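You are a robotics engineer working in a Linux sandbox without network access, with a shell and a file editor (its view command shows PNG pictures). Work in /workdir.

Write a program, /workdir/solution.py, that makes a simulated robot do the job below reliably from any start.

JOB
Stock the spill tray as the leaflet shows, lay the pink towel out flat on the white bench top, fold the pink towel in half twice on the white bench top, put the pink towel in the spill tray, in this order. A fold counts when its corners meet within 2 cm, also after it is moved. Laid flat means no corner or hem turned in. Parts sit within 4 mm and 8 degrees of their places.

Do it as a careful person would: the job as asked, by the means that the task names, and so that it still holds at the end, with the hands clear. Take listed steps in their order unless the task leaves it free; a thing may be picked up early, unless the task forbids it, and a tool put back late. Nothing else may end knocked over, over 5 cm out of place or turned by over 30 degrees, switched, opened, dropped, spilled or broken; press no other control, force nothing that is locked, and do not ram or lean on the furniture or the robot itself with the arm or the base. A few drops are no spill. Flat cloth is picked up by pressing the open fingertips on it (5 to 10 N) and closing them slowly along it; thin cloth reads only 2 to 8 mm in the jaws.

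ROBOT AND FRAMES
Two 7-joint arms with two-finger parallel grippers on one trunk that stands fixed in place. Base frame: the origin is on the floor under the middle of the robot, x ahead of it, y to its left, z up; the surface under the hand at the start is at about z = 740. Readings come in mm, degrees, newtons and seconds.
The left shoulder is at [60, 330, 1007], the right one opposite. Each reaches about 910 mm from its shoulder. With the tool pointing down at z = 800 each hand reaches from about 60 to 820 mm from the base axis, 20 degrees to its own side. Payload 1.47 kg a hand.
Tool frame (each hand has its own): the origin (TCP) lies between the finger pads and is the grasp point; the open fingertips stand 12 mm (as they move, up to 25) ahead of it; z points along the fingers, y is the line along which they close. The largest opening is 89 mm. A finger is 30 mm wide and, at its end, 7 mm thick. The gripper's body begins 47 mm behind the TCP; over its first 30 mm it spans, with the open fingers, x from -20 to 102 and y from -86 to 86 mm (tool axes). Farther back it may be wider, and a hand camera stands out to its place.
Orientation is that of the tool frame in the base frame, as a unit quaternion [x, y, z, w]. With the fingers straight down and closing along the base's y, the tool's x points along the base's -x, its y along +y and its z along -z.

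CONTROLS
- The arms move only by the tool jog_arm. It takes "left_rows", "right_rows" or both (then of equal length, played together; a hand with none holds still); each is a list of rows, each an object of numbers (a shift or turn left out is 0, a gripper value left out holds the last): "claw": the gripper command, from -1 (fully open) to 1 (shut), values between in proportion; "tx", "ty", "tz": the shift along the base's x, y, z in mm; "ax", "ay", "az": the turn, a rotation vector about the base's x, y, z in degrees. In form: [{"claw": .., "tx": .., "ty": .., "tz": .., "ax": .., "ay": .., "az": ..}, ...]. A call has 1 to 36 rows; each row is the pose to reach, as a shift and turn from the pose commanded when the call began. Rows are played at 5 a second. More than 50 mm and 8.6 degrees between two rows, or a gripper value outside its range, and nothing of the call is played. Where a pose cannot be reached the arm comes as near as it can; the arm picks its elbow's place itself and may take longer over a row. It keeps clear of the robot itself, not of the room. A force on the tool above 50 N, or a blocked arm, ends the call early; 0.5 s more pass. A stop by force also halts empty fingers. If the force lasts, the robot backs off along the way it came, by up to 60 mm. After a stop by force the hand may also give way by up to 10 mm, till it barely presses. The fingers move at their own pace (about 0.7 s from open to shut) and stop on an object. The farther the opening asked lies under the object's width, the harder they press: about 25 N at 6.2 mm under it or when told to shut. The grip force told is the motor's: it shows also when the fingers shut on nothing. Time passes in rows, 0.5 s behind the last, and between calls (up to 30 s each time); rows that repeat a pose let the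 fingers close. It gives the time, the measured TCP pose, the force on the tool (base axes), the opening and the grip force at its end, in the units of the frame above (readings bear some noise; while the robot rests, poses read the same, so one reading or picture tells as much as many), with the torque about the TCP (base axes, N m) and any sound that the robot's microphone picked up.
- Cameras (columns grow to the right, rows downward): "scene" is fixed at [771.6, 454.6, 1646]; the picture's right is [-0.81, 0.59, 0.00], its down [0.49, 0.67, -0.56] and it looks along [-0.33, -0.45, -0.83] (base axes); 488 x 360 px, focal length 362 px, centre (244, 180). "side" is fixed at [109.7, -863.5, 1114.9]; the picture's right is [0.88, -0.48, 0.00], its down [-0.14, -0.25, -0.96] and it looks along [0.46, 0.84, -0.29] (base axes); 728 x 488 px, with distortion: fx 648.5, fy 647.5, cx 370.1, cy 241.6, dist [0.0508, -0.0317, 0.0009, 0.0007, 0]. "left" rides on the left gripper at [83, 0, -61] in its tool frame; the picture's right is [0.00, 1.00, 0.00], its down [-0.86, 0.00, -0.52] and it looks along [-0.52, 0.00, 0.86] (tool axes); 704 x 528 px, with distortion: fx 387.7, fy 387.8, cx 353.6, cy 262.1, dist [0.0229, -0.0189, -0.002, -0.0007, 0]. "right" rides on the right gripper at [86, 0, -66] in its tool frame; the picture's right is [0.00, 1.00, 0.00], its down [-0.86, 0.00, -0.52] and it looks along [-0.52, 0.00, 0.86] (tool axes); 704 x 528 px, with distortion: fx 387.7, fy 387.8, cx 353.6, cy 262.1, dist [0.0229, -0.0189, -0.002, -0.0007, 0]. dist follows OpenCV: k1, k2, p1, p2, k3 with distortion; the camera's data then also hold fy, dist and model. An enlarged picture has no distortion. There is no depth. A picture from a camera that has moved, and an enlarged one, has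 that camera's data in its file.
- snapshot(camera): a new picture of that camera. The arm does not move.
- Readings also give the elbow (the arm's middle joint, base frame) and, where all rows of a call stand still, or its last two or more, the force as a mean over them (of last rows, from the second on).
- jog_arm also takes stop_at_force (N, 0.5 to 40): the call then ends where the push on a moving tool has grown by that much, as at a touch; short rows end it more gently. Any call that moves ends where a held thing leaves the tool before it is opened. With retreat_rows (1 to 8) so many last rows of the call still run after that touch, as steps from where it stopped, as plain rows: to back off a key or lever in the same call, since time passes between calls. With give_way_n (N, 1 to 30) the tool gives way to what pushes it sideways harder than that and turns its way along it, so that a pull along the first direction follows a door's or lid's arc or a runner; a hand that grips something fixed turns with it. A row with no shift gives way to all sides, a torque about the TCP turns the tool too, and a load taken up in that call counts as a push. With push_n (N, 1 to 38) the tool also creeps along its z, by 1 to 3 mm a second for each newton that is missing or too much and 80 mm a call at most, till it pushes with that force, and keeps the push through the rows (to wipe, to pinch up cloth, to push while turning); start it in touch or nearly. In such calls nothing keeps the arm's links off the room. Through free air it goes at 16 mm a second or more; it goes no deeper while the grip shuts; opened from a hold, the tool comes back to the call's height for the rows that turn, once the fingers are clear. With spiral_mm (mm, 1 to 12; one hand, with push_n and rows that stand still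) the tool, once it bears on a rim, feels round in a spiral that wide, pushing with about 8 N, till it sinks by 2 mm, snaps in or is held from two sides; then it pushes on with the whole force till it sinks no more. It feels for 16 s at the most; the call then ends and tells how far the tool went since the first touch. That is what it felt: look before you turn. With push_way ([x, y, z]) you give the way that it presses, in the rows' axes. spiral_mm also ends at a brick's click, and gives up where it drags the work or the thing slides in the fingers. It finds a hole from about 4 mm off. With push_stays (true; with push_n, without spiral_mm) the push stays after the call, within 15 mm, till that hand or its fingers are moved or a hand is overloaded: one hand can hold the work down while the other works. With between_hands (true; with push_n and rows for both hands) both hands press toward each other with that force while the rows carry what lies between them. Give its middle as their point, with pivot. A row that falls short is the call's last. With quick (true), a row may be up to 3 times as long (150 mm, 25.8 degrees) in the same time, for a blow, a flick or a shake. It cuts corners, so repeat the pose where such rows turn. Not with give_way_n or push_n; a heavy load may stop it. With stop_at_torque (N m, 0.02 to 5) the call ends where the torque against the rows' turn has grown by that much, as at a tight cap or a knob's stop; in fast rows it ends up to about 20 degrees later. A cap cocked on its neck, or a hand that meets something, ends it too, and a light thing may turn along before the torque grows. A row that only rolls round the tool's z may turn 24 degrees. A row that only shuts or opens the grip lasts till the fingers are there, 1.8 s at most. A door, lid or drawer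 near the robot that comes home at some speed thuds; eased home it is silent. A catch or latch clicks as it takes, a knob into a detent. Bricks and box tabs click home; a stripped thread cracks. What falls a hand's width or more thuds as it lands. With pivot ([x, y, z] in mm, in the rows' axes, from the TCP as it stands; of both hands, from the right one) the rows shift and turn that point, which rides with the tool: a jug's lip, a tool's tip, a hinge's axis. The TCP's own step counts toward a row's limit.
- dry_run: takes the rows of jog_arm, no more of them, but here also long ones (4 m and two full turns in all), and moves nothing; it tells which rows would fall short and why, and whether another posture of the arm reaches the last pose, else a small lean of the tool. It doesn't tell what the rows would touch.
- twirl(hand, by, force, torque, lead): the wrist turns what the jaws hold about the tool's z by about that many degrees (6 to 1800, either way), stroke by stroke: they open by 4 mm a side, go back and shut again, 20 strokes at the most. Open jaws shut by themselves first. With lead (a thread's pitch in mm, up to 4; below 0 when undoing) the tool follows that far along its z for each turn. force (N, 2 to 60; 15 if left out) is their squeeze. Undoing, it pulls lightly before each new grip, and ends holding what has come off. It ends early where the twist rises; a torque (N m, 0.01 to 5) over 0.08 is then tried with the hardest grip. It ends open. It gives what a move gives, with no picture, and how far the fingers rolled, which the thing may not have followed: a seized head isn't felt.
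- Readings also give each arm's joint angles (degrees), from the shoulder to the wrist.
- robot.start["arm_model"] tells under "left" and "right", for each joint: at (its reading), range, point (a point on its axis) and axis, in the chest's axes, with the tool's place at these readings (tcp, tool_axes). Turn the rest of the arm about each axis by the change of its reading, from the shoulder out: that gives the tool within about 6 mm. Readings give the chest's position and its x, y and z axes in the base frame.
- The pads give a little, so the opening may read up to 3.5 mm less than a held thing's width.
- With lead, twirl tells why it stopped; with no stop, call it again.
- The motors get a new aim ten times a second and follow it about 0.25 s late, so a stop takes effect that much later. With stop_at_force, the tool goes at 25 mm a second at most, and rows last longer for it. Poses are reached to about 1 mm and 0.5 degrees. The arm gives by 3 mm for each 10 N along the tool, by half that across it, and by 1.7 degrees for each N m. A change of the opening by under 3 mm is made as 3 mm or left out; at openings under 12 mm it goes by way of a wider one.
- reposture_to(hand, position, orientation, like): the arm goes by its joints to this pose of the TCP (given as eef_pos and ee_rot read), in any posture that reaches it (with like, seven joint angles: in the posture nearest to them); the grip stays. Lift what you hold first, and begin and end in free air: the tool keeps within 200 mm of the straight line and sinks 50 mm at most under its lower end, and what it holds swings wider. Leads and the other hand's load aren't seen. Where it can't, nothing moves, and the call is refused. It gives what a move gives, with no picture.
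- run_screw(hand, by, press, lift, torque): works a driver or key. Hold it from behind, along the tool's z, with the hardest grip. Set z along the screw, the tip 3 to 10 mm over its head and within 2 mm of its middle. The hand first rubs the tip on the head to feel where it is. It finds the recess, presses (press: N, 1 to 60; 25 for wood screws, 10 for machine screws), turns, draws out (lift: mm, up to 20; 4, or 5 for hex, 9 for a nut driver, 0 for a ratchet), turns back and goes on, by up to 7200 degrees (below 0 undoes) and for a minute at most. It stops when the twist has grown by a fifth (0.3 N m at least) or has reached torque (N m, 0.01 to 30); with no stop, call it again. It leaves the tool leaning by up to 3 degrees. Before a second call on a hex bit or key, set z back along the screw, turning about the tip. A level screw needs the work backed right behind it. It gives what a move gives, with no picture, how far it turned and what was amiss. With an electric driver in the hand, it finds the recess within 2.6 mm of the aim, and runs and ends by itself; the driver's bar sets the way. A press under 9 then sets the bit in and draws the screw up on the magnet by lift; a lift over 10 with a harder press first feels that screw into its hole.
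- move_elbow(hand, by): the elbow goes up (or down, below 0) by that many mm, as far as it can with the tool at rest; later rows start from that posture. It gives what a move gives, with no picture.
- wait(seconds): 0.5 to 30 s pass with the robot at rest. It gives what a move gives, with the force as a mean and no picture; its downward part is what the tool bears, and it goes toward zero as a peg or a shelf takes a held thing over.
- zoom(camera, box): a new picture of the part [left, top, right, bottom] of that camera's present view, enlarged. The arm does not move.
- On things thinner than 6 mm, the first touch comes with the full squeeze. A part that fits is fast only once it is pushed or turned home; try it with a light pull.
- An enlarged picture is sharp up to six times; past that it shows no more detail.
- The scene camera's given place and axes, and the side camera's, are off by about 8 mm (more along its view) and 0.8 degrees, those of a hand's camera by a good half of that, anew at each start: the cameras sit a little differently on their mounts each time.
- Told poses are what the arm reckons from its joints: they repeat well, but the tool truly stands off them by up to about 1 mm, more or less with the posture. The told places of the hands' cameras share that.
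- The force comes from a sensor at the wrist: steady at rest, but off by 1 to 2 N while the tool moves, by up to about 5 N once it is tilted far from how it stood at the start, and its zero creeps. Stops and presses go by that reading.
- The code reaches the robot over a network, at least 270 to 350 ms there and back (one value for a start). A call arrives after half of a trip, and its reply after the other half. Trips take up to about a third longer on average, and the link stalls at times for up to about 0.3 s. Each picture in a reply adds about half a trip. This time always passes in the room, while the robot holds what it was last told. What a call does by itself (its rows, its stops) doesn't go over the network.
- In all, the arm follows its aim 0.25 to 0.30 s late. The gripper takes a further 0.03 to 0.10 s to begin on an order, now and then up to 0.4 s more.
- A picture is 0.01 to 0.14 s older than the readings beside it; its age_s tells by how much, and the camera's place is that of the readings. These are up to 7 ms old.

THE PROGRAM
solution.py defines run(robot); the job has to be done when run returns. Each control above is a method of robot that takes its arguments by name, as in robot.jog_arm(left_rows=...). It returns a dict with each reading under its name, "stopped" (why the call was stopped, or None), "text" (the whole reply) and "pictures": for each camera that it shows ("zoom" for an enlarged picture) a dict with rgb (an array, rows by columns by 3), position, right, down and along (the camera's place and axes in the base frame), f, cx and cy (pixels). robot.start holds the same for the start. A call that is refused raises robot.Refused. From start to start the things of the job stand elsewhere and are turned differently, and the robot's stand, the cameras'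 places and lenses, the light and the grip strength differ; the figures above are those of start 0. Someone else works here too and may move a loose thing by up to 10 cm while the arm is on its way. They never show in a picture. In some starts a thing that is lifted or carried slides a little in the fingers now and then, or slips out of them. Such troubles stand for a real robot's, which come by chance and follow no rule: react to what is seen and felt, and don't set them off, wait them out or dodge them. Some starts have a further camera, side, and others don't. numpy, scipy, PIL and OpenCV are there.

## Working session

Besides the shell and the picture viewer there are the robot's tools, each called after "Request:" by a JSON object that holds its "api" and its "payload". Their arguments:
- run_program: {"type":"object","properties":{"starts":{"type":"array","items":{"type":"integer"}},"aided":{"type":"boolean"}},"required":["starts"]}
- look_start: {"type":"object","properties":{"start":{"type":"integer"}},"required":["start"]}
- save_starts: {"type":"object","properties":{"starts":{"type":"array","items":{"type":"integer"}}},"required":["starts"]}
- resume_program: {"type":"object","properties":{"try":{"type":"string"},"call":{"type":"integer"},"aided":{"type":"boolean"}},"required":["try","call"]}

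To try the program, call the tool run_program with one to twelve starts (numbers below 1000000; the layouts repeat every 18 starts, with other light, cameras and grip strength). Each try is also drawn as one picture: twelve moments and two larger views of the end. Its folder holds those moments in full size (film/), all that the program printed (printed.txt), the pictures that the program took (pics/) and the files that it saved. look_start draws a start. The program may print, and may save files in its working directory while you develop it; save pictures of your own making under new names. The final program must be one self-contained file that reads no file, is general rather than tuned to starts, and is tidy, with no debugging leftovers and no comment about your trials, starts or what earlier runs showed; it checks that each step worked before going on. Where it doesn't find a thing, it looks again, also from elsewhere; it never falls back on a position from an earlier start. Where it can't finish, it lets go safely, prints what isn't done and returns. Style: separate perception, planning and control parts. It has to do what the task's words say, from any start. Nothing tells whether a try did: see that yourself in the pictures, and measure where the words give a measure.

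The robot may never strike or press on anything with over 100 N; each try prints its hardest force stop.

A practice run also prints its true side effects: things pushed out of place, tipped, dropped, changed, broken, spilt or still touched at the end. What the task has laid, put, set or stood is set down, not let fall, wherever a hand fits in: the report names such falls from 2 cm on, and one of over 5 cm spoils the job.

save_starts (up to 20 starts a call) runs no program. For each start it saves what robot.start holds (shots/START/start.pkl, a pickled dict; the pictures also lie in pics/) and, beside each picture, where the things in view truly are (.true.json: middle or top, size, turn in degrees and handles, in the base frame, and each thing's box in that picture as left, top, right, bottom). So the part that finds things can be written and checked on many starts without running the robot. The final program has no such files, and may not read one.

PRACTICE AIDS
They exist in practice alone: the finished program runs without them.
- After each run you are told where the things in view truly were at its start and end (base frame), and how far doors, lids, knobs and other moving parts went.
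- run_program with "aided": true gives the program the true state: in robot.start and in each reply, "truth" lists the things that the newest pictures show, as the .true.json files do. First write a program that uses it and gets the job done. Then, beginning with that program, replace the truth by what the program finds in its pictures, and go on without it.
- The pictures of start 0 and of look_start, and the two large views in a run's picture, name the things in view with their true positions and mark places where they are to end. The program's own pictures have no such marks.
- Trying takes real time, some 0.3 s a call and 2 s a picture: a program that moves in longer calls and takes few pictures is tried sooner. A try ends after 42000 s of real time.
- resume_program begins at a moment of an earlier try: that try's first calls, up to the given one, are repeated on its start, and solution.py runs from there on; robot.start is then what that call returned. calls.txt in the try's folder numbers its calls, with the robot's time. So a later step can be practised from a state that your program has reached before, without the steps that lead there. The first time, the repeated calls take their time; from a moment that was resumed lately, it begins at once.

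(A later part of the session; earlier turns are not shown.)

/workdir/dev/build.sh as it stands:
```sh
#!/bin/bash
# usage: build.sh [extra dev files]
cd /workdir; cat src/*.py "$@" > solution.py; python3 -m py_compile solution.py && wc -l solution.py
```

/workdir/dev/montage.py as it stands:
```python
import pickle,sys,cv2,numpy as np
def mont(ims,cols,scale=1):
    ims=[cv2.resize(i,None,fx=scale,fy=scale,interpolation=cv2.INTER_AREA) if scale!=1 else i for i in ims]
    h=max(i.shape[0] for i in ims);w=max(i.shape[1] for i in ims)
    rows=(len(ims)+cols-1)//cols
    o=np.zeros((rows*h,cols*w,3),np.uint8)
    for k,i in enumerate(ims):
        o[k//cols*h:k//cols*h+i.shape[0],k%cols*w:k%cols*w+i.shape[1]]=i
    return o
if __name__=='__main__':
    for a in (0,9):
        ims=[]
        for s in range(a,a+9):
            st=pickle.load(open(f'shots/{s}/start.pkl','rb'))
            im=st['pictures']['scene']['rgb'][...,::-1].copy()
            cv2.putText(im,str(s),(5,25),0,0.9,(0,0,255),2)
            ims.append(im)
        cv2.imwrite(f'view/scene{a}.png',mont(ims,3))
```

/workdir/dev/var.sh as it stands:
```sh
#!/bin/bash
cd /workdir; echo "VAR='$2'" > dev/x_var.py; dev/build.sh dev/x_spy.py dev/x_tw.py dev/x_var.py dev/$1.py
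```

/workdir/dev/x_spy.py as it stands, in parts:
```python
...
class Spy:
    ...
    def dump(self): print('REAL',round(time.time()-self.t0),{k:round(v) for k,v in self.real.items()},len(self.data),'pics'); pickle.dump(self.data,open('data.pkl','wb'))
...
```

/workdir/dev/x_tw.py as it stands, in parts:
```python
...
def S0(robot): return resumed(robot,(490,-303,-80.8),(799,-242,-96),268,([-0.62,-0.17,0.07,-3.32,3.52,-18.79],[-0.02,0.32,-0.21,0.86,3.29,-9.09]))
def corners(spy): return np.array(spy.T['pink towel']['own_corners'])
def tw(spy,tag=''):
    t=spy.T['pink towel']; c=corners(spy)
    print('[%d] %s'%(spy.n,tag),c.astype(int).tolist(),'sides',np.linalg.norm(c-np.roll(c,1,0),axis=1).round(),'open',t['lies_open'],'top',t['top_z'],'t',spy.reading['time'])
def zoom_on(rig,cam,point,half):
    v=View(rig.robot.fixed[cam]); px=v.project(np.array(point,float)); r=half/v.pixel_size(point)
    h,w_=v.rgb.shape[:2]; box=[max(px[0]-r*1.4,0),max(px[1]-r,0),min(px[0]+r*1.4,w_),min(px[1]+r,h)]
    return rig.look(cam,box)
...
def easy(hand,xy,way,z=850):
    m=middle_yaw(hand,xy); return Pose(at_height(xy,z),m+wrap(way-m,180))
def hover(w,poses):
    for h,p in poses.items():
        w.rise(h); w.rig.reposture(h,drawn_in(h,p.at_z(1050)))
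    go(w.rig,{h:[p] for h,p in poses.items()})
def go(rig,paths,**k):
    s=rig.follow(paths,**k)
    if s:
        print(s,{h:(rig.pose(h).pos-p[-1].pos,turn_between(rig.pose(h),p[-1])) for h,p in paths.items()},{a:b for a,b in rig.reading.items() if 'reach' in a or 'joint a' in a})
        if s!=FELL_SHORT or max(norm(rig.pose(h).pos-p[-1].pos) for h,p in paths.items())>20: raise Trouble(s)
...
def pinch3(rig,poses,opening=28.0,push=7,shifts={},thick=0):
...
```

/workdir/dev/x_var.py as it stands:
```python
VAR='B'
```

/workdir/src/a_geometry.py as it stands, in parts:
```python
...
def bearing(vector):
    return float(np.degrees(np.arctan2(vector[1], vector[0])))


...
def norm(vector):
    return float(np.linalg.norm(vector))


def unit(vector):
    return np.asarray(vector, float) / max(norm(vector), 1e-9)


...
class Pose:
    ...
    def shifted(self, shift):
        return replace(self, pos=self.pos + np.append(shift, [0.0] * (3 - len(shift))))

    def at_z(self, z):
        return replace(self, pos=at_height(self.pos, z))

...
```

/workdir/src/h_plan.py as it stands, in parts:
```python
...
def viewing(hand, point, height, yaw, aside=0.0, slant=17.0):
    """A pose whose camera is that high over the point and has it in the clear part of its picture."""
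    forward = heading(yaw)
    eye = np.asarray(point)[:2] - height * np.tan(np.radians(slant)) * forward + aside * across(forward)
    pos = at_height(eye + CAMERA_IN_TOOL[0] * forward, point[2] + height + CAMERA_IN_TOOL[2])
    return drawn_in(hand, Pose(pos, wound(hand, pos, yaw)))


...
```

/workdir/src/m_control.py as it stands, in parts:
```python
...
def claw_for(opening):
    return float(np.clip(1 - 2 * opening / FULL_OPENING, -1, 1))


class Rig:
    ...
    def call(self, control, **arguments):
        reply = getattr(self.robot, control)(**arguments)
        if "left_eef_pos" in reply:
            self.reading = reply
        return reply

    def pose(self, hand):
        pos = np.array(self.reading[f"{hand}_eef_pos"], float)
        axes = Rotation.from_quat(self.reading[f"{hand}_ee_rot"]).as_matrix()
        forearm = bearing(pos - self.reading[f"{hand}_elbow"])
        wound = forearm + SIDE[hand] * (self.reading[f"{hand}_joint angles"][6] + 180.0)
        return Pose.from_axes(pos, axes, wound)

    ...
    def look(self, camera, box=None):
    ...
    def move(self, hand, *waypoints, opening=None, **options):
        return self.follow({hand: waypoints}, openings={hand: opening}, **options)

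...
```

```bash
cd /workdir && cat dev/x_spy.py dev/x_stock.py dev/x_tw.py dev/x_e2.py dev/x_e4.py dev/x_e5.py dev/show.py dev/common.py
```

```text
import pickle, time, traceback
np.set_printoptions(suppress=True, linewidth=200, precision=1)
class Spy:
    """Development wrapper: keeps the truth and the pictures."""
    def __init__(self, robot):
        self._r=robot; self.start=robot.start; self.Refused=robot.Refused; self.T={}; self.n=0; self.data=[]; self.reading=robot.start; self.rig=None; self.real={}; self.t0=time.time()
        self._note(robot.start)
    def _note(self,r):
        for t in r.get('truth',[]):
            if 'centre' in t: self.T[t['name']]=t
    def __getattr__(self,name):
        def f(**k):
            t0=time.time(); r=getattr(self._r,name)(**k); self.n+=1; self._note(r); self.real[name]=self.real.get(name,0)+time.time()-t0
            if 'left_eef_pos' in r: self.reading=r
            if r.get('stopped'): print('  [%d] stopped: %s'%(self.n,r['stopped'][:90]))
            for c,p in r.get('pictures',{}).items():
                cam=k.get('camera',c)
                self.data.append(dict(tag=str(self.n),cam=cam,pic=p,truth=r.get('truth',[]),mount=None if self.rig is None else self.rig.mounts[cam].copy(),reading={a:b for a,b in self.reading.items() if a not in('pictures','truth','text')}))
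            return r
        return f
    def dump(self): print('REAL',round(time.time()-self.t0),{k:round(v) for k,v in self.real.items()},len(self.data),'pics'); pickle.dump(self.data,open('data.pkl','wb'))
    def err(self,name,place,period=360):
        t=self.T.get(name)
        return None if t is None or place is None else '%s %.1f z%d tilt%d'%((place.xy-t['centre'][:2]).round(1),wrap(place.yaw-t['yaw'],period),t['foot_top_z'][0],t['tilt'])
def run(robot):
    spy=Spy(robot); w=Worker(spy); spy.rig=w.rig; st=Stocker(w)
    m0=st.measure
    def measure(hand,item):
        p=m0(hand,item); print('  [%d] measure'%spy.n,hand,item.name,spy.err(item.name,p,90)); return p
    st.measure=measure
    r0=st.remeasure_tray
    def rt(h):
        r0(h); it=KIT[len(w.world.stocked)]; t=spy.T.get(it.name); p=w.rig.pose('right')
        print('  [%d] inhand'%spy.n,p.to_local(t['centre'])-[0,0,it.grip_height-it.height/2],t['tilt'],'tray',spy.err('spill tray',w.world.tray))
    st.remeasure_tray=rt
    import sys; sys.stdout=open('log.txt','w',buffering=1)
    try:
        w.survey()
        print('mounts',{h:w.rig.mounts[h].round(2).tolist() for h in HANDS},'tray',spy.err('spill tray',w.world.tray),'leaf',spy.err('leaflet',w.world.leaflet),w.world.front_x,w.rig.reading['time'])
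        for it,p in w.world.loose.items(): print('  ',it.name,spy.err(it.name,p,90))
        for it in KIT:
            st.stock(it); print('STOCKED',it.name,spy.err(it.name,w.world.pocket(it),90),w.rig.reading['time'],spy.n)
        for h in HANDS: w.park(h)
    except Exception: traceback.print_exc(file=sys.stdout)
    spy.dump()
def resumed(robot, tray, leaflet, front, mounts):
    import sys; sys.stdout=open('log.txt','w',buffering=1)
    spy=Spy(robot); w=Worker(spy); spy.rig=w.rig
    w.world=World(Place(np.array(tray[:2],float),tray[2]),Place(np.array(leaflet[:2],float),leaflet[2]),front,None,{},list(KIT))
    w.rig.mounts.update({'left':np.array(mounts[0]),'right':np.array(mounts[1]),'side':np.zeros(6)})
    return spy,w,w.rig
def S0(robot): return resumed(robot,(490,-303,-80.8),(799,-242,-96),268,([-0.62,-0.17,0.07,-3.32,3.52,-18.79],[-0.02,0.32,-0.21,0.86,3.29,-9.09]))
def corners(spy): return np.array(spy.T['pink towel']['own_corners'])
def tw(spy,tag=''):
    t=spy.T['pink towel']; c=corners(spy)
    print('[%d] %s'%(spy.n,tag),c.astype(int).tolist(),'sides',np.linalg.norm(c-np.roll(c,1,0),axis=1).round(),'open',t['lies_open'],'top',t['top_z'],'t',spy.reading['time'])
def zoom_on(rig,cam,point,half):
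    v=View(rig.robot.fixed[cam]); px=v.project(np.array(point,float)); r=half/v.pixel_size(point)
    h,w_=v.rgb.shape[:2]; box=[max(px[0]-r*1.4,0),max(px[1]-r,0),min(px[0]+r*1.4,w_),min(px[1]+r,h)]
    return rig.look(cam,box)
def pinch(rig,poses,opening=44.0,push=7):
    z=BENCH_Z+fingertip_lead(opening)
    rig.follow({h:[p.at_z(z+12)] for h,p in poses.items()},openings={h:opening for h in poses})
    for h in poses:
        rows=[{'claw':claw_for(opening)}]*6+[{'claw':claw_for(o)} for o in np.linspace(opening,0,12)]+[{'claw':1.0}]*2
        r=rig.call('jog_arm',**{h+'_rows':rows},push_n=push)
        print('pinch',h,r[h+'_eef_pos'],r[h+'_opening'],r[h+'_gripper_force'],r[h+'_ft_force'],r['stopped'])
def easy(hand,xy,way,z=850):
    m=middle_yaw(hand,xy); return Pose(at_height(xy,z),m+wrap(way-m,180))
def hover(w,poses):
    for h,p in poses.items():
        w.rise(h); w.rig.reposture(h,drawn_in(h,p.at_z(1050)))
    go(w.rig,{h:[p] for h,p in poses.items()})
def go(rig,paths,**k):
    s=rig.follow(paths,**k)
    if s:
        print(s,{h:(rig.pose(h).pos-p[-1].pos,turn_between(rig.pose(h),p[-1])) for h,p in paths.items()},{a:b for a,b in rig.reading.items() if 'reach' in a or 'joint a' in a})
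        if s!=FELL_SHORT or max(norm(rig.pose(h).pos-p[-1].pos) for h,p in paths.items())>20: raise Trouble(s)
def arc(a,b,h,n=14):
    return [a.toward(b,(1-np.cos(t))/2).shifted([0,0,h*np.sin(t)]) for t in np.linspace(0,np.pi,n+1)[1:]]
def pinch2(rig,poses,opening=44.0,push=7):
    z=BENCH_Z+fingertip_lead(opening)
    go(rig,{h:[p.at_z(z+10)] for h,p in poses.items()},openings={h:opening for h in poses})
    for h in poses:
        rows=[{'claw':claw_for(opening)}]*4+[{'claw':claw_for(o)} for o in np.linspace(opening,0,int(opening/4)+1)]+[{'claw':1.0}]*2
        r=rig.call('jog_arm',**{h+'_rows':rows},push_n=push)
        print('pinch',h,r[h+'_eef_pos'],r[h+'_opening'],r[h+'_gripper_force'],r[h+'_ft_force'],r['stopped'])
def outline_of(view,z=743):
    cs=cv2.findContours(towel_mask(view).astype(np.uint8),cv2.RETR_EXTERNAL,cv2.CHAIN_APPROX_NONE)[0]
    return view.on_level(max(cs,key=cv2.contourArea)[:,0].astype(float),z)[:,:2]
def quad(o):
    box=cv2.boxPoints(cv2.minAreaRect(o.astype(np.float32))); m=box.mean(0); a=unit(box[1]-box[0]); b=unit(box[2]-box[1])
    q=np.array([o[np.argmax(o@(s*a+t*b))] for s in(-1,1) for t in(-1,1)])
    return np.array([q[np.argmax(q@d)] for d in ([1,1],[1,-1],[-1,-1],[-1,1])])
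def edge_at(o,p,out,half=12):
    k=np.abs((o-p)@across(out))<half; d=(o[k]-p)@out; d=d[np.abs(d)<45]
    return p+out*np.median(d)
def overview(w,xy,hand='left'):
    w.park(OTHER[hand]); v=w.look_from_above(hand,viewing(hand,[*xy,740],420,180,slant=19)); o=outline_of(v); q=quad(o)
    print('quad',q.round().tolist(),np.linalg.norm(q-np.roll(q,1,0),axis=1),'area',area_of(o)/380/280); return o,q
def pinch3(rig,poses,opening=28.0,push=7,shifts={},thick=0):
    z=BENCH_Z+fingertip_lead(opening)+thick
    go(rig,{h:[p.at_z(z+10)] for h,p in poses.items()},openings={h:opening for h in poses})
    os_=[opening]*5+list(np.arange(opening-4,11.9,-4))+[0,0,0,0]
    rows={}
    for h in poses:
        s=np.array(shifts.get(h,[0,0]),float)
        rows[h+'_rows']=[{'claw':claw_for(o),'tx':float(s[0]*(1-o/opening)),'ty':float(s[1]*(1-o/opening))} for o in os_]
    r=rig.call('jog_arm',**rows,push_n=push)
    for h in poses: print('pinch',h,r[h+'_eef_pos'],r[h+'_opening'],r[h+'_gripper_force'],r[h+'_ft_force'],r['stopped'])
def run(robot):
    spy,w,rig=S0(robot)
    try:
        spy.fixed={c:rig.call('snapshot',camera=c)['pictures'][c] for c in('side',)}
        o,c=overview(w,(440,130)); tw(spy)
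        u=-unit(c[2]+c[3]-c[0]-c[1]); v=unit(c[0]-c[1])
        pr=easy('right',edge_at(o,c[2]+18*v,-u)+14*u,bearing(v)); pl=easy('left',edge_at(o,c[3]-18*v,-u)+14*u,bearing(v))
        hover(w,{'left':pl,'right':pr})
        pinch3(rig,{'right':pr,'left':pl},40); tw(spy); zoom_on(rig,'side',rig.pose('right').pos-[0,0,15],45)
        c2=corners(spy)[:,:2]; sh=(c2[0]+c2[1]-c[0]-c[1])/2
        tr=Pose(at_height(edge_at(o,c[1]+18*v,u)+sh-30*u,780),pr.yaw,-15*u); tl=Pose(at_height(edge_at(o,c[0]-18*v,u)+sh-30*u,780),pl.yaw,-15*u)
        A={'left':arc(rig.pose('left'),tl,90),'right':arc(rig.pose('right'),tr,90)}
        go(rig,A,speed=120); zoom_on(rig,'side',rig.pose('right').pos-[30,0,15],70); tw(spy); print(tr,tl)
        rig.grip({'left':26,'right':26}); zoom_on(rig,'side',rig.pose('right').pos-[30,0,15],70); tw(spy)
        rig.follow({h:[rig.pose(h).shifted([*(25*u),40]),rig.pose(h).shifted([*(25*u),100])] for h in HANDS},speed=100); zoom_on(rig,'side',[520,30,770],100); tw(spy,'fold1')
        o,c=overview(w,(500,130))
        u=-unit(c[1]+c[2]-c[0]-c[3]); v=unit(c[0]-c[3])
        pl=easy('left',edge_at(o,c[1]-55*v,-u)+16*u,bearing(v))
        hover(w,{'left':pl})
        pinch3(rig,{'left':pl},48,thick=6); rig.look('left'); tw(spy)
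        c2=corners(spy)[:,:2]; sh=(c2[0]-c[0])@u*u
        tl=Pose(at_height(edge_at(o,c[0]-55*v,u)+sh-30*u,792),pl.yaw,-35*u); print(tl)
        A=arc(rig.pose('left'),tl,125)
        go(rig,{'left':A[:6]},speed=120); zoom_on(rig,'side',[520,100,820],130); tw(spy)
        go(rig,{'left':A[6:]},speed=120); zoom_on(rig,'scene' if 0 else 'side',[520,260,780],100); tw(spy)
        rig.grip({'left':30})
        rig.follow({h:[rig.pose(h).shifted([*(40*u),40]),rig.pose(h).shifted([*(40*u),100])] for h in ['left']},speed=100); zoom_on(rig,'side',[520,240,760],80); tw(spy,'fold2')
        o,c=overview(w,(500,230))
    except Exception: traceback.print_exc(file=__import__('sys').stdout)
    spy.dump()
def spread4(spy):
    c=corners(spy); print('  corners rel',(c-c[0]).astype(int).tolist(),'max',max(norm((a-b)[:2]) for a in c for b in c))
def run(robot):
    spy,w,rig=S0(robot)
    try:
        spy.fixed={c:rig.call('snapshot',camera=c)['pictures'][c] for c in('side',)}
        o=outline_of(rig.look('left')); c=quad(o)
        u=-unit(c[1]+c[2]-c[0]-c[3]); v=unit(c[0]-c[3])
        if VAR=='C':
            m=c.mean(0)+15*v
            pl=easy('left',m,bearing(v)); hover(w,{'left':pl}); pinch3(rig,{'left':pl},76,thick=6); zoom_on(rig,'side',[*m,770],80); tw(spy)
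            p=rig.pose('left')
            go(rig,{'left':[p.at_z(960)]},speed=100); zoom_on(rig,'side',[*m,860],130); tw(spy)
            go(rig,{'left':[p.shifted(110*u).at_z(960),p.shifted(100*u).at_z(935),p.shifted(-40*u).at_z(810),replace(p.shifted(-90*u).at_z(778),lean=30*u)]},speed=100); zoom_on(rig,'side',[*m,780],100); tw(spy)
            rig.grip({'left':44}); back=-u
        else:
            side,inset,op,way,short,lean={'A':(58,1,50,u,62,40),'B':(20,14,44,v,28,30),'D':(26,3,60,u,62,40)}[VAR]
            pl=easy('left',edge_at(o,c[1]-side*v,-u)+inset*u,bearing(way))
            if way is u: pl=replace(pl,yaw=wound('left',pl.pos,bearing(-u)))
            hover(w,{'left':pl})
            pinch3(rig,{'left':pl},op,thick=6); zoom_on(rig,'side',rig.pose('left').pos,60); tw(spy)
            c2=corners(spy)[:,:2]; sh=(c2[0]-c[0])@u*u
            tl=Pose(at_height(edge_at(o,c[0]-side*v,u)+sh-short*u,792),pl.yaw,-lean*u); print(tl)
            A=arc(rig.pose('left'),tl,125)
            go(rig,{'left':A[:7]},speed=120); zoom_on(rig,'side',[520,100,820],130); tw(spy)
            go(rig,{'left':A[7:]},speed=120); zoom_on(rig,'side',[520,240,780],100); tw(spy)
            rig.grip({'left':30}); back=u
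        rig.follow({h:[rig.pose(h).shifted([*(40*back),40]),rig.pose(h).shifted([*(40*back),100])] for h in ['left']},speed=100); tw(spy,'fold2'); spread4(spy)
        m=spy.T['pink towel']['centre']; zoom_on(rig,'side',m,80)
        rig.move('left',viewing('left',m,260,270,slant=19)); rig.look('left')
    except Exception: traceback.print_exc(file=__import__('sys').stdout)
    spy.dump()
def spread4(spy):
    c=corners(spy); print('  corners rel',(c-c[0]).astype(int).tolist(),'max',max(norm((a-b)[:2]) for a in c for b in c))
def run(robot):
    spy,w,rig=S0(robot)
    try:
        spy.fixed={c:rig.call('snapshot',camera=c)['pictures'][c] for c in('side','scene')}
        c=np.array([[567.0, 323.0], [573.0, 128.0], [431.0, 134.0], [422.0, 315.0]]); spread4(spy); w.park('left')
        u=unit(c[0]+c[3]-c[1]-c[2]); v=unit(c[1]-c[2])
        op,way,off={'A':(84,u,10),'B':(84,v,0),'C':(64,u,10)}[VAR]
        pr=easy('right',c.mean(0)+off*u,bearing(way)); pr=replace(pr,lean=0*u); hover(w,{'right':pr})
        pinch3(rig,{'right':pr},op,push=9,thick=26); zoom_on(rig,'side',rig.pose('right').pos,80); tw(spy); spread4(spy)
        p=rig.pose('right')
        go(rig,{'right':[p.shifted([0,0,40]),p.shifted([0,-60,120])]},speed=100); zoom_on(rig,'side',rig.pose('right').pos-[0,0,30],100); tw(spy); spread4(spy)
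        tray=w.world.tray; m=tray.to_base(WELL_CENTRE); d=-heading(tray.yaw); yaw=p.yaw+wrap(bearing(d)-bearing(u))
        def at(s,z): return Pose(at_height(m+s*d,z),yaw)
        go(rig,{'right':[at(off,900)]},speed=160)
        go(rig,{'right':[at(off,p.pos[2]+5)]},speed=80); zoom_on(rig,'side',[*m,770],90); tw(spy); spread4(spy)
        rig.call('jog_arm',right_rows=[{'claw':claw_for(o)} for o in np.linspace(30,op,8)]); spread4(spy); go(rig,{'right':[at(off,900)]},speed=100); tw(spy); spread4(spy)
        zoom_on(rig,'side',[*m,770],90)
    except Exception: traceback.print_exc(file=__import__('sys').stdout)
    spy.dump()
"""show.py cols scale run:tag,tag ..."""
import sys;sys.path.insert(0,'/workdir/dev')
from montage import *
ims=[]
for a in sys.argv[3:]:
    run,tags=a.split(':'); d=pickle.load(open(f'/workdir/runs/{run}/data.pkl','rb')); es=[]
    for t in tags.split(','):
        if '-' in t: lo,hi=map(int,t.split('-')); es+=[x for x in d if lo<=int(x['tag'])<=hi]
        else: es+=[x for x in d if int(x['tag'])>=int(t)][:1]
    for e in es:
        im=e['pic']['rgb'][...,::-1].copy(); cv2.putText(im,f"{run[-7:]} {e['tag']} {e['cam']}",(5,25),0,0.8,(0,0,255),2); ims.append(im)
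cv2.imwrite('/workdir/view/a.png',mont(ims,int(sys.argv[1]),float(sys.argv[2])))
import sys,glob,pickle,json
sys.path.insert(0,'/workdir/dev')
from montage import mont
for f in sorted(glob.glob('/workdir/src/*.py')): exec(compile(open(f).read(),f,'exec'))
def tdict(tr):
    return {t['name']+('T' if 'top' in t else ''):t for t in tr}
def start_truth(s):
    T={}
    for f in glob.glob(f'/workdir/shots/{s}/pics/*.true.json'): T.update(tdict(json.load(open(f))['things']))
    return T
def start(s): return pickle.load(open(f'/workdir/shots/{s}/start.pkl','rb'))
def save(im,name='a'): cv2.imwrite(f'/workdir/view/{name}.png',np.ascontiguousarray(im[...,::-1]) if im.ndim==3 else im)
def poly(im,px,col,closed=True,k=1):
    cv2.polylines(im,[np.round(((np.asarray(px)+.5)*k-.5)*16).astype(np.int32)],closed,col,1,cv2.LINE_AA,4)
def loadpic(path):
    p=json.load(open(path[:-4]+'.json')); p['rgb']=cv2.imread(path)[...,::-1].copy(); return p
```

```bash
cd /workdir && ls runs && cat runs/017_start0/log.txt | cut -c1-250; for r in 019 020 021 022; do echo == $r; cat runs/${r}_start0/log.txt | cut -c1-220; done; python3 dev/show.py 3 0.7 017_start0:259-275
```

```text
002_start0
003_start0
003_start4
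003_start8
004_start0
004_start8
005_start0
005_start1
005_start2
005_start3
005_start4
005_start5
006_start0
007_start0
008_start0
009_start0
010_start0
011_start0
012_start0
013_start0
014_start0
015_start0
016_start0
017_start0
018_start0
019_start0
020_start0
021_start0
022_start0
pinch left [514.8, -59.3, 770.8] 9.9 22.8 [1.6, 0.2, 6.3] None
[7]  [[565, 318, 743], [550, -56, 744], [552, -58, 756], [570, 319, 756]] sides [ 14. 374.  12. 377.] open 0.48 top 761.0 t 517.4
Pose(pos=array([506.7, 252.9, 792. ]), yaw=270.94156424471356, lean=array([  0.7, -40. ]))
[9]  [[565, 318, 743], [514, 75, 839], [525, 72, 845], [570, 319, 756]] sides [ 14. 266.  13. 266.] open 0.32 top 889.0 t 521.6
[11]  [[565, 318, 743], [530, 214, 764], [538, 218, 769], [570, 319, 756]] sides [ 14. 112.  10. 107.] open 0.26 top 790.0 t 525.8
[13] fold2 [[564, 320, 743], [564, 308, 762], [563, 323, 756], [571, 321, 752]] sides [11. 22. 16.  9.] open 0.26 top 777.0 t 529.9
  corners rel [[0, 0, 0], [0, -12, 19], [-1, 3, 13], [7, 1, 9]] max 15.033296378372908
REAL 97 {'snapshot': 3, 'reposture_to': 2, 'jog_arm': 83, 'zoom': 9} 7 pics
== 019
pinch left [514.5, 133.0, 773.4] 10.3 23.4 [1.5, -0.2, 6.1] None
[7]  [[566, 288, 743], [571, -22, 743], [578, -22, 750], [571, 288, 756]] sides [ 14. 310.  10. 310.] open 0.41 top 782.0 t 516.8
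the arm fell short {'left': (array([-2.7,  2. , -5.4]), 0.5122635864644773)} {'left_joint angles': [24.5, 4.9, -1.3, 113.2, 0.3, 61.8, 26.3], 'right_joint angles': [-27.0, -30.7, -0.8, 123.4, -0.5, 87.3, -7.6]}
[9]  [[571, 130, 776], [567, 122, 762], [562, 111, 772], [568, 169, 780]] sides [39. 17. 16. 59.] open 0.08 top 957.0 t 520.1
[11]  [[575, 207, 746], [569, 202, 743], [569, 190, 743], [575, 210, 766]] sides [20.  8. 12. 31.] open 0.23 top 782.0 t 525.9
[13] fold2 [[575, 208, 746], [570, 203, 743], [570, 191, 743], [575, 210, 766]] sides [20.  8. 12. 30.] open 0.25 top 774.0 t 530.3
  corners rel [[0, 0, 0], [-5, -5, -3], [-5, -17, -3], [0, 2, 20]] max 19.6468827043885
REAL 124 {'snapshot': 3, 'reposture_to': 1, 'jog_arm': 110, 'zoom': 10} 7 pics
== 020
quad [[567.0, 323.0], [573.0, 128.0], [431.0, 134.0], [416.0, 311.0]] [151.3 194.7 142.5 177.7] area 0.26825945717125915
  corners rel [[0, 0, 0], [0, -12, 19], [-1, 3, 13], [7, 1, 9]] max 15.033296378372908
pinch right [503.2, 141.6, 777.5] 16.5 22.8 [0.0, 0.8, 8.2] None
[11]  [[566, 313, 743], [567, 300, 762], [565, 315, 756], [573, 313, 752]] sides [11. 23. 16.  9.] open 0.22 top 781.0 t 556.3
  corners rel [[0, 0, 0], [1, -13, 19], [-1, 2, 13], [7, 0, 9]] max 15.132745950421556
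the arm fell short {'right': (array([-1.5, -2. , -6.7]), 0.7013639603616442)} {'left_joint angles': [-27.1, -30.6, -0.6, 123.4, -0.4, 87.1, -7.8], 'right_joint angles': [49.1, 54.4, 3.8, 36.5, -3.3, 89.4, -42.1]}
[13]  [[557, 239, 781], [556, 273, 835], [552, 270, 811], [561, 261, 804]] sides [32. 64. 25. 15.] open 0.1 top 964.0 t 559.9
  corners rel [[0, 0, 0], [-1, 34, 54], [-5, 31, 30], [4, 22, 23]] max 34.0147027033899
[15]  [[501, -219, 769], [497, -187, 823], [494, -189, 800], [502, -198, 792]] sides [31. 63. 23. 14.] open 0.11 top 953.0 t 565.8
[19]  [[503, -242, 747], [503, -231, 777], [497, -215, 769], [504, -214, 764]] sides [33. 32. 19.  9.] open 0.2 top 793.0 t 571.6
  corners rel [[0, 0, 0], [0, 11, 30], [-6, 27, 22], [1, 28, 17]] max 28.0178514522438
[21]  [[503, -242, 747], [502, -228, 777], [496, -212, 768], [503, -211, 763]] sides [35. 33. 19.  9.] open 0.23 top 792.0 t 577.5
  corners rel [[0, 0, 0], [-1, 14, 30], [-7, 30, 21], [0, 31, 16]] max 31.0
REAL 196 {'snapshot': 4, 'jog_arm': 170, 'reposture_to': 4, 'zoom': 18} 10 pics
== 021
  corners rel [[0, 0, 0], [0, -12, 19], [-1, 3, 13], [7, 1, 9]] max 15.033296378372908
pinch right [499.9, 238.0, 778.1] 21.6 22.7 [0.2, -0.1, 8.9] None
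[9]  [[559, 314, 743], [556, 296, 763], [559, 313, 758], [565, 312, 754]] sides [13. 27. 18.  7.] open 0.18 top 788.0 t 554.9
  corners rel [[0, 0, 0], [-3, -18, 20], [0, -1, 15], [6, -2, 11]] max 18.35755975068582
[11]  [[494, 255, 797], [537, 240, 838], [531, 256, 826], [527, 254, 809]] sides [35. 61. 21. 18.] open 0.14 top 898.0 t 557.8
  corners rel [[0, 0, 0], [43, -15, 41], [37, 1, 29], [33, -1, 12]] max 45.5411901469428
[14]  [[440, -224, 747], [507, -240, 759], [486, -221, 747], [479, -224, 747]] sides [39. 70. 31.  8.] open 0.16 top 801.0 t 564.7
  corners rel [[0, 0, 0], [67, -16, 12], [46, 3, 0], [39, 0, 0]] max 68.8839603971781
  corners rel [[0, 0, 0], [64, -4, 9], [46, 4, 0], [39, 0, 0]] max 64.1248781675256
[16]  [[440, -224, 747], [504, -228, 756], [486, -220, 747], [479, -224, 747]] sides [39. 65. 22.  8.] open 0.18 top 804.0 t 573.0
  corners rel [[0, 0, 0], [64, -4, 9], [46, 4, 0], [39, 0, 0]] max 64.1248781675256
REAL 212 {'snapshot': 2, 'jog_arm': 193, 'reposture_to': 4, 'zoom': 13} 6 pics
== 022
  corners rel [[0, 0, 0], [0, -12, 19], [-1, 3, 13], [7, 1, 9]] max 15.033296378372908
pinch right [499.2, 227.3, 779.3] 20.0 21.7 [0.5, 0.5, 9.2] None
[9]  [[560, 294, 743], [556, 288, 761], [560, 297, 755], [568, 295, 750]] sides [11. 19. 12. 10.] open 0.17 top 795.0 t 556.1
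  corners rel [[0, 0, 0], [-4, -6, 18], [0, 3, 12], [8, 1, 7]] max 13.892443989449804
[11]  [[561, 153, 795], [561, 206, 834], [560, 203, 810], [562, 194, 799]] sides [41. 66. 24. 14.] open 0.11 top 903.0 t 558.9
  corners rel [[0, 0, 0], [0, 53, 39], [-1, 50, 15], [1, 41, 4]] max 53.0
[14]  [[519, -311, 746], [506, -243, 769], [510, -254, 747], [519, -275, 747]] sides [36. 73. 25. 23.] open 0.14 top 807.0 t 565.8
  corners rel [[0, 0, 0], [-13, 68, 23], [-9, 57, 1], [0, 36, 1]] max 69.2314957226839
  corners rel [[0, 0, 0], [-2, 71, 16], [-8, 57, 1], [0, 36, 1]] max 71.02816342831905
[16]  [[519, -311, 746], [517, -240, 762], [511, -254, 747], [519, -275, 747]] sides [36. 73. 21. 22.] open 0.16 top 804.0 t 573.9
  corners rel [[0, 0, 0], [-2, 71, 16], [-8, 57, 1], [0, 36, 1]] max 71.02816342831905
REAL 214 {'snapshot': 2, 'jog_arm': 195, 'reposture_to': 5, 'zoom': 13} 6 picsTraceback (most recent call last):
  File "/workdir/dev/show.py", line 12, in <module>
    cv2.imwrite('/workdir/view/a.png',mont(ims,int(sys.argv[1]),float(sys.argv[2])))
                                      ~~~~^^^^^^^^^^^^^^^^^^^^^^^^^^^^^^^^^^^^^^^^^
  File "/workdir/dev/montage.py", line 4, in mont
    h=max(i.shape[0] for i in ims);w=max(i.shape[1] for i in ims)
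ValueError: max() iterable argument is empty
```

View /workdir/view/a.png

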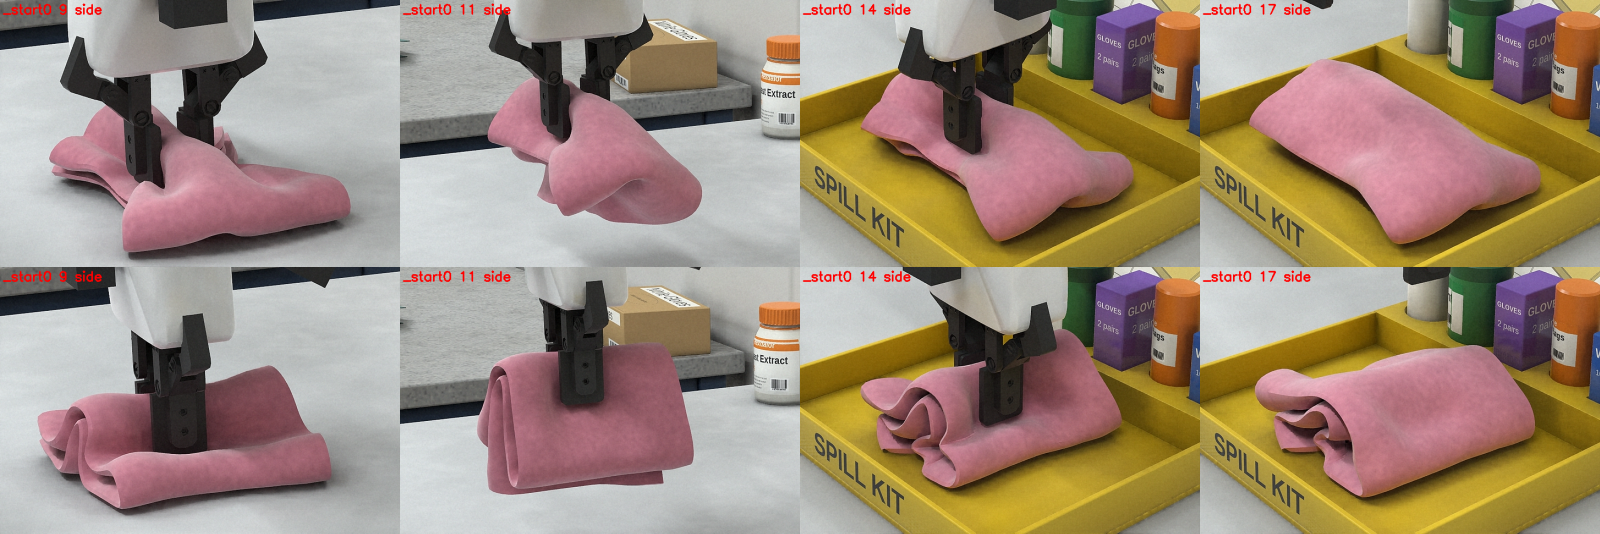

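```bash
cd /workdir && python3 dev/show.py 4 0.6 017_start0:11-20 020_start0:1-30
```

```text
(no output)
```

View /workdir/view/a.png

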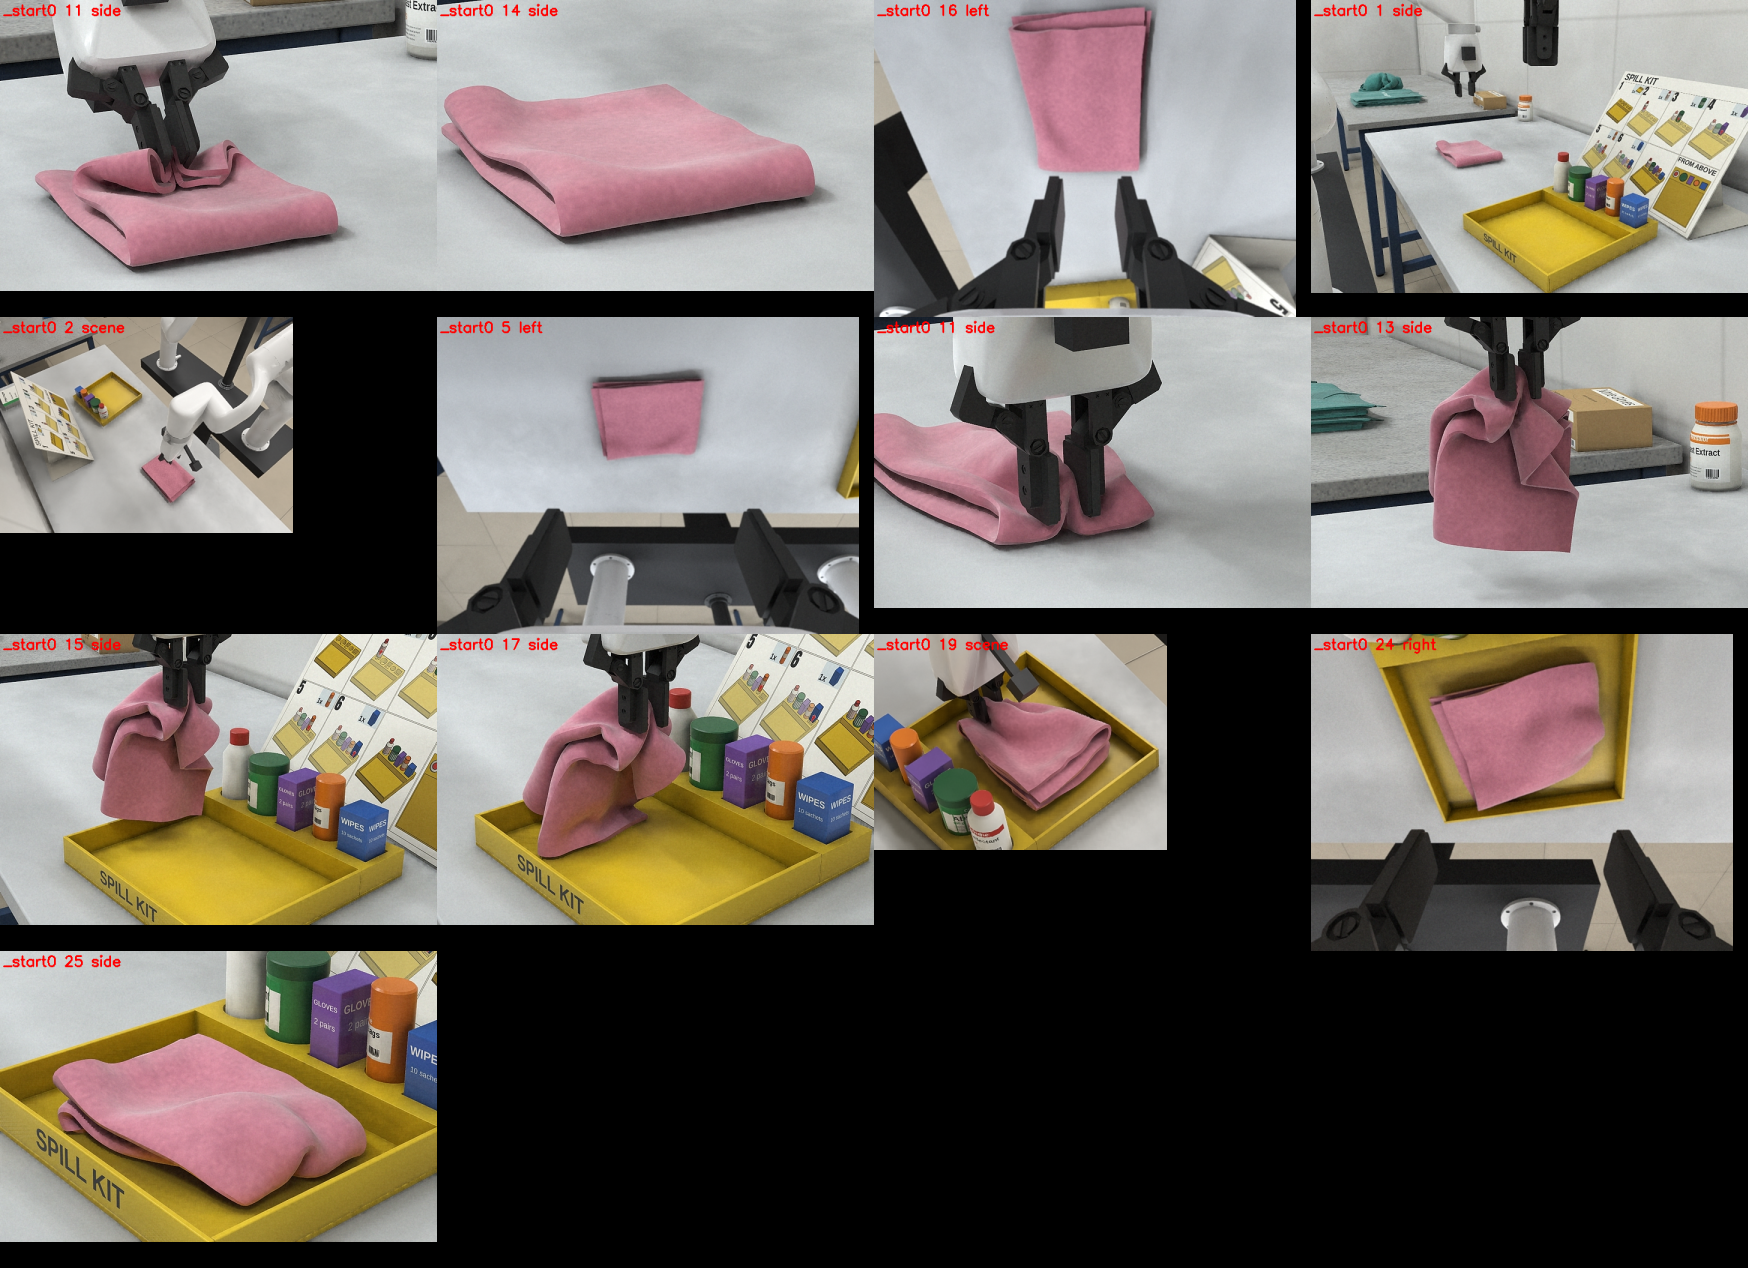

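```bash
cd /workdir && cat > dev/x_e6.py <<'EOF'
def spread4(spy):
    c=corners(spy); print('  corners rel',(c-c[0]).astype(int).tolist(),'max',round(max(norm((a-b)[:2]) for a in c for b in c),1))
def run(robot):
    spy,w,rig=S0(robot)
    try:
        spy.fixed={c:rig.call('snapshot',camera=c)['pictures'][c] for c in('side','scene')}
        c=np.array([[567.0, 323.0], [573.0, 128.0], [431.0, 134.0], [422.0, 315.0]]); spread4(spy)
        u=unit(c[0]+c[3]-c[1]-c[2]); v=unit(c[1]-c[2])
        side,inset,op,way={'A':(70,26,76,u),'B':(42,26,60,u),'C':(30,36,56,unit(u+v))}[VAR]
        p=easy('left',c[0]-side*v-inset*u,bearing(way)); hover(w,{'left':p})
        pinch3(rig,{'left':p},op,push=9,thick=26); zoom_on(rig,'scene',rig.pose('left').pos,80); tw(spy); spread4(spy)
        p=rig.pose('left'); L=170
        go(rig,{'left':[p.shifted([0,0,30]),p.shifted([*(-60*u),140]),p.shifted([*(-150*u),200])]},speed=120); zoom_on(rig,'side',rig.pose('left').pos-[0,0,90],120); tw(spy); spread4(spy)
        go(rig,{'left':[p.shifted([*(-190*u),200]),p.shifted([*(-180*u),165]),p.shifted([*(-130*u),135]),p.shifted([*(-70*u),85]),p.shifted([*(-25*u),35]),p.shifted([0,0,8])]},speed=100); zoom_on(rig,'scene',rig.pose('left').pos,110); tw(spy); spread4(spy)
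        rig.call('jog_arm',left_rows=[{'claw':claw_for(o)} for o in np.linspace(28,op,6)]); spread4(spy); go(rig,{'left':[p.at_z(900)]},speed=100); tw(spy); spread4(spy)
        m=spy.T['pink towel']['centre']; zoom_on(rig,'side',m,80)
        rig.move('left',viewing('left',m,260,180,slant=19)); rig.look('left')
    except Exception: traceback.print_exc(file=__import__('sys').stdout)
    spy.dump()
EOF
dev/var.sh x_e6 A
```

```text
1359 solution.py
```

Request:
{"api": "resume_program", "payload": {"try": "017_start0", "call": 273, "aided": true}}

```text
start 0: the program ran to its end; ended at 569 s after 17 calls; force stops 0; side effects: none; picture: runs/023_start0/film.png
truly, at the start (base frame, mm): spill tray middle [490.0, -303.0, 756.0], turned -81.0 degrees; disinfectant bottle middle [702.0, 285.0, 796.0], turned -88.0 degrees; absorbent shaker middle [304.0, 374.0, 785.0], turned -3.0 degrees; glove pack middle [615.0, 338.0, 782.0], turned 157.0 degrees; waste bag roll middle [610.0, 0.0, 787.0], turned -9.0 degrees; wipe pack middle [514.0, 270.0, 777.0], turned 22.0 degrees; pink towel middle [468.0, 81.0, 760.0], its own corners [[483.0, 97.0, 743.0], [551.0, -11.0, 743.0], [387.0, -33.0, 743.0], [435.0, 246.0, 743.0]], 34% lying open; white bench top top [628.0, -30.0, 740.0], turned -90.0 degrees; spill tray top [456.0, -308.0, 744.0], turned -81.0 degrees; leaflet middle [799.0, -242.0, 873.0], turned -96.0 degrees
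truly, at the end (base frame, mm): spill tray middle [490.0, -303.0, 756.0], turned -81.0 degrees; disinfectant bottle middle [572.0, -193.0, 800.0], turned 117.0 degrees; absorbent shaker middle [580.0, -245.0, 789.0], turned -163.0 degrees; glove pack middle [588.0, -295.0, 786.0], turned -81.0 degrees; waste bag roll middle [595.0, -337.0, 791.0], turned -135.0 degrees; wipe pack middle [602.0, -382.0, 781.0], turned -170.0 degrees; pink towel middle [503.0, 234.0, 754.0], its own corners [[554.0, 327.0, 743.0], [559.0, 317.0, 761.0], [552.0, 333.0, 756.0], [560.0, 328.0, 751.0]], 24% lying open; white bench top top [628.0, -30.0, 740.0], turned -90.0 degrees; spill tray top [456.0, -308.0, 744.0], turned -81.0 degrees
```

```bash
cd /workdir && dev/var.sh x_e6 B
```

```text
1359 solution.py
```

Request:
{"api": "resume_program", "payload": {"try": "017_start0", "call": 273, "aided": true}}

```text
start 0: the program ran to its end; ended at 569 s after 17 calls; force stops 0; side effects: none; picture: runs/024_start0/film.png
truly, at the start (base frame, mm): spill tray middle [490.0, -303.0, 756.0], turned -81.0 degrees; disinfectant bottle middle [702.0, 285.0, 796.0], turned -88.0 degrees; absorbent shaker middle [304.0, 374.0, 785.0], turned -3.0 degrees; glove pack middle [615.0, 338.0, 782.0], turned 157.0 degrees; waste bag roll middle [610.0, 0.0, 787.0], turned -9.0 degrees; wipe pack middle [514.0, 270.0, 777.0], turned 22.0 degrees; pink towel middle [468.0, 81.0, 760.0], its own corners [[483.0, 97.0, 743.0], [551.0, -11.0, 743.0], [387.0, -33.0, 743.0], [435.0, 246.0, 743.0]], 34% lying open; white bench top top [628.0, -30.0, 740.0], turned -90.0 degrees; spill tray top [456.0, -308.0, 744.0], turned -81.0 degrees; leaflet middle [799.0,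 -242.0, 873.0], turned -96.0 degrees
truly, at the end (base frame, mm): spill tray middle [490.0, -303.0, 756.0], turned -81.0 degrees; disinfectant bottle middle [572.0, -193.0, 800.0], turned 117.0 degrees; absorbent shaker middle [580.0, -245.0, 789.0], turned -163.0 degrees; glove pack middle [588.0, -295.0, 786.0], turned -81.0 degrees; waste bag roll middle [595.0, -337.0, 791.0], turned -135.0 degrees; wipe pack middle [602.0, -382.0, 781.0], turned -170.0 degrees; pink towel middle [519.0, 228.0, 757.0], its own corners [[560.0, 308.0, 743.0], [556.0, 316.0, 763.0], [552.0, 327.0, 756.0], [562.0, 321.0, 748.0]], 24% lying open; white bench top top [628.0, -30.0, 740.0], turned -90.0 degrees; spill tray top [456.0, -308.0, 744.0], turned -81.0 degrees
```

```bash
cd /workdir && dev/var.sh x_e6 C
```

```text
1359 solution.py
```

Request:
{"api": "resume_program", "payload": {"try": "017_start0", "call": 273, "aided": true}}

```text
start 0: the program ran to its end; ended at 566 s after 17 calls; force stops 0; side effects: none; picture: runs/025_start0/film.png
truly, at the start (base frame, mm): spill tray middle [490.0, -303.0, 756.0], turned -81.0 degrees; disinfectant bottle middle [702.0, 285.0, 796.0], turned -88.0 degrees; absorbent shaker middle [304.0, 374.0, 785.0], turned -3.0 degrees; glove pack middle [615.0, 338.0, 782.0], turned 157.0 degrees; waste bag roll middle [610.0, 0.0, 787.0], turned -9.0 degrees; wipe pack middle [514.0, 270.0, 777.0], turned 22.0 degrees; pink towel middle [468.0, 81.0, 760.0], its own corners [[483.0, 97.0, 743.0], [551.0, -11.0, 743.0], [387.0, -33.0, 743.0], [435.0, 246.0, 743.0]], 34% lying open; white bench top top [628.0, -30.0, 740.0], turned -90.0 degrees; spill tray top [456.0, -308.0, 744.0], turned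 -81.0 degrees; leaflet middle [799.0, -242.0, 873.0], turned -96.0 degrees
truly, at the end (base frame, mm): spill tray middle [490.0, -303.0, 756.0], turned -81.0 degrees; disinfectant bottle middle [572.0, -193.0, 800.0], turned 117.0 degrees; absorbent shaker middle [580.0, -245.0, 789.0], turned -163.0 degrees; glove pack middle [588.0, -295.0, 786.0], turned -81.0 degrees; waste bag roll middle [595.0, -337.0, 791.0], turned -135.0 degrees; wipe pack middle [602.0, -382.0, 781.0], turned -170.0 degrees; pink towel middle [522.0, 193.0, 755.0], its own corners [[581.0, 259.0, 743.0], [564.0, 314.0, 763.0], [568.0, 321.0, 747.0], [588.0, 257.0, 755.0]], 25% lying open; white bench top top [628.0, -30.0, 740.0], turned -90.0 degrees; spill tray top [456.0, -308.0, 744.0], turned -81.0 degrees
```

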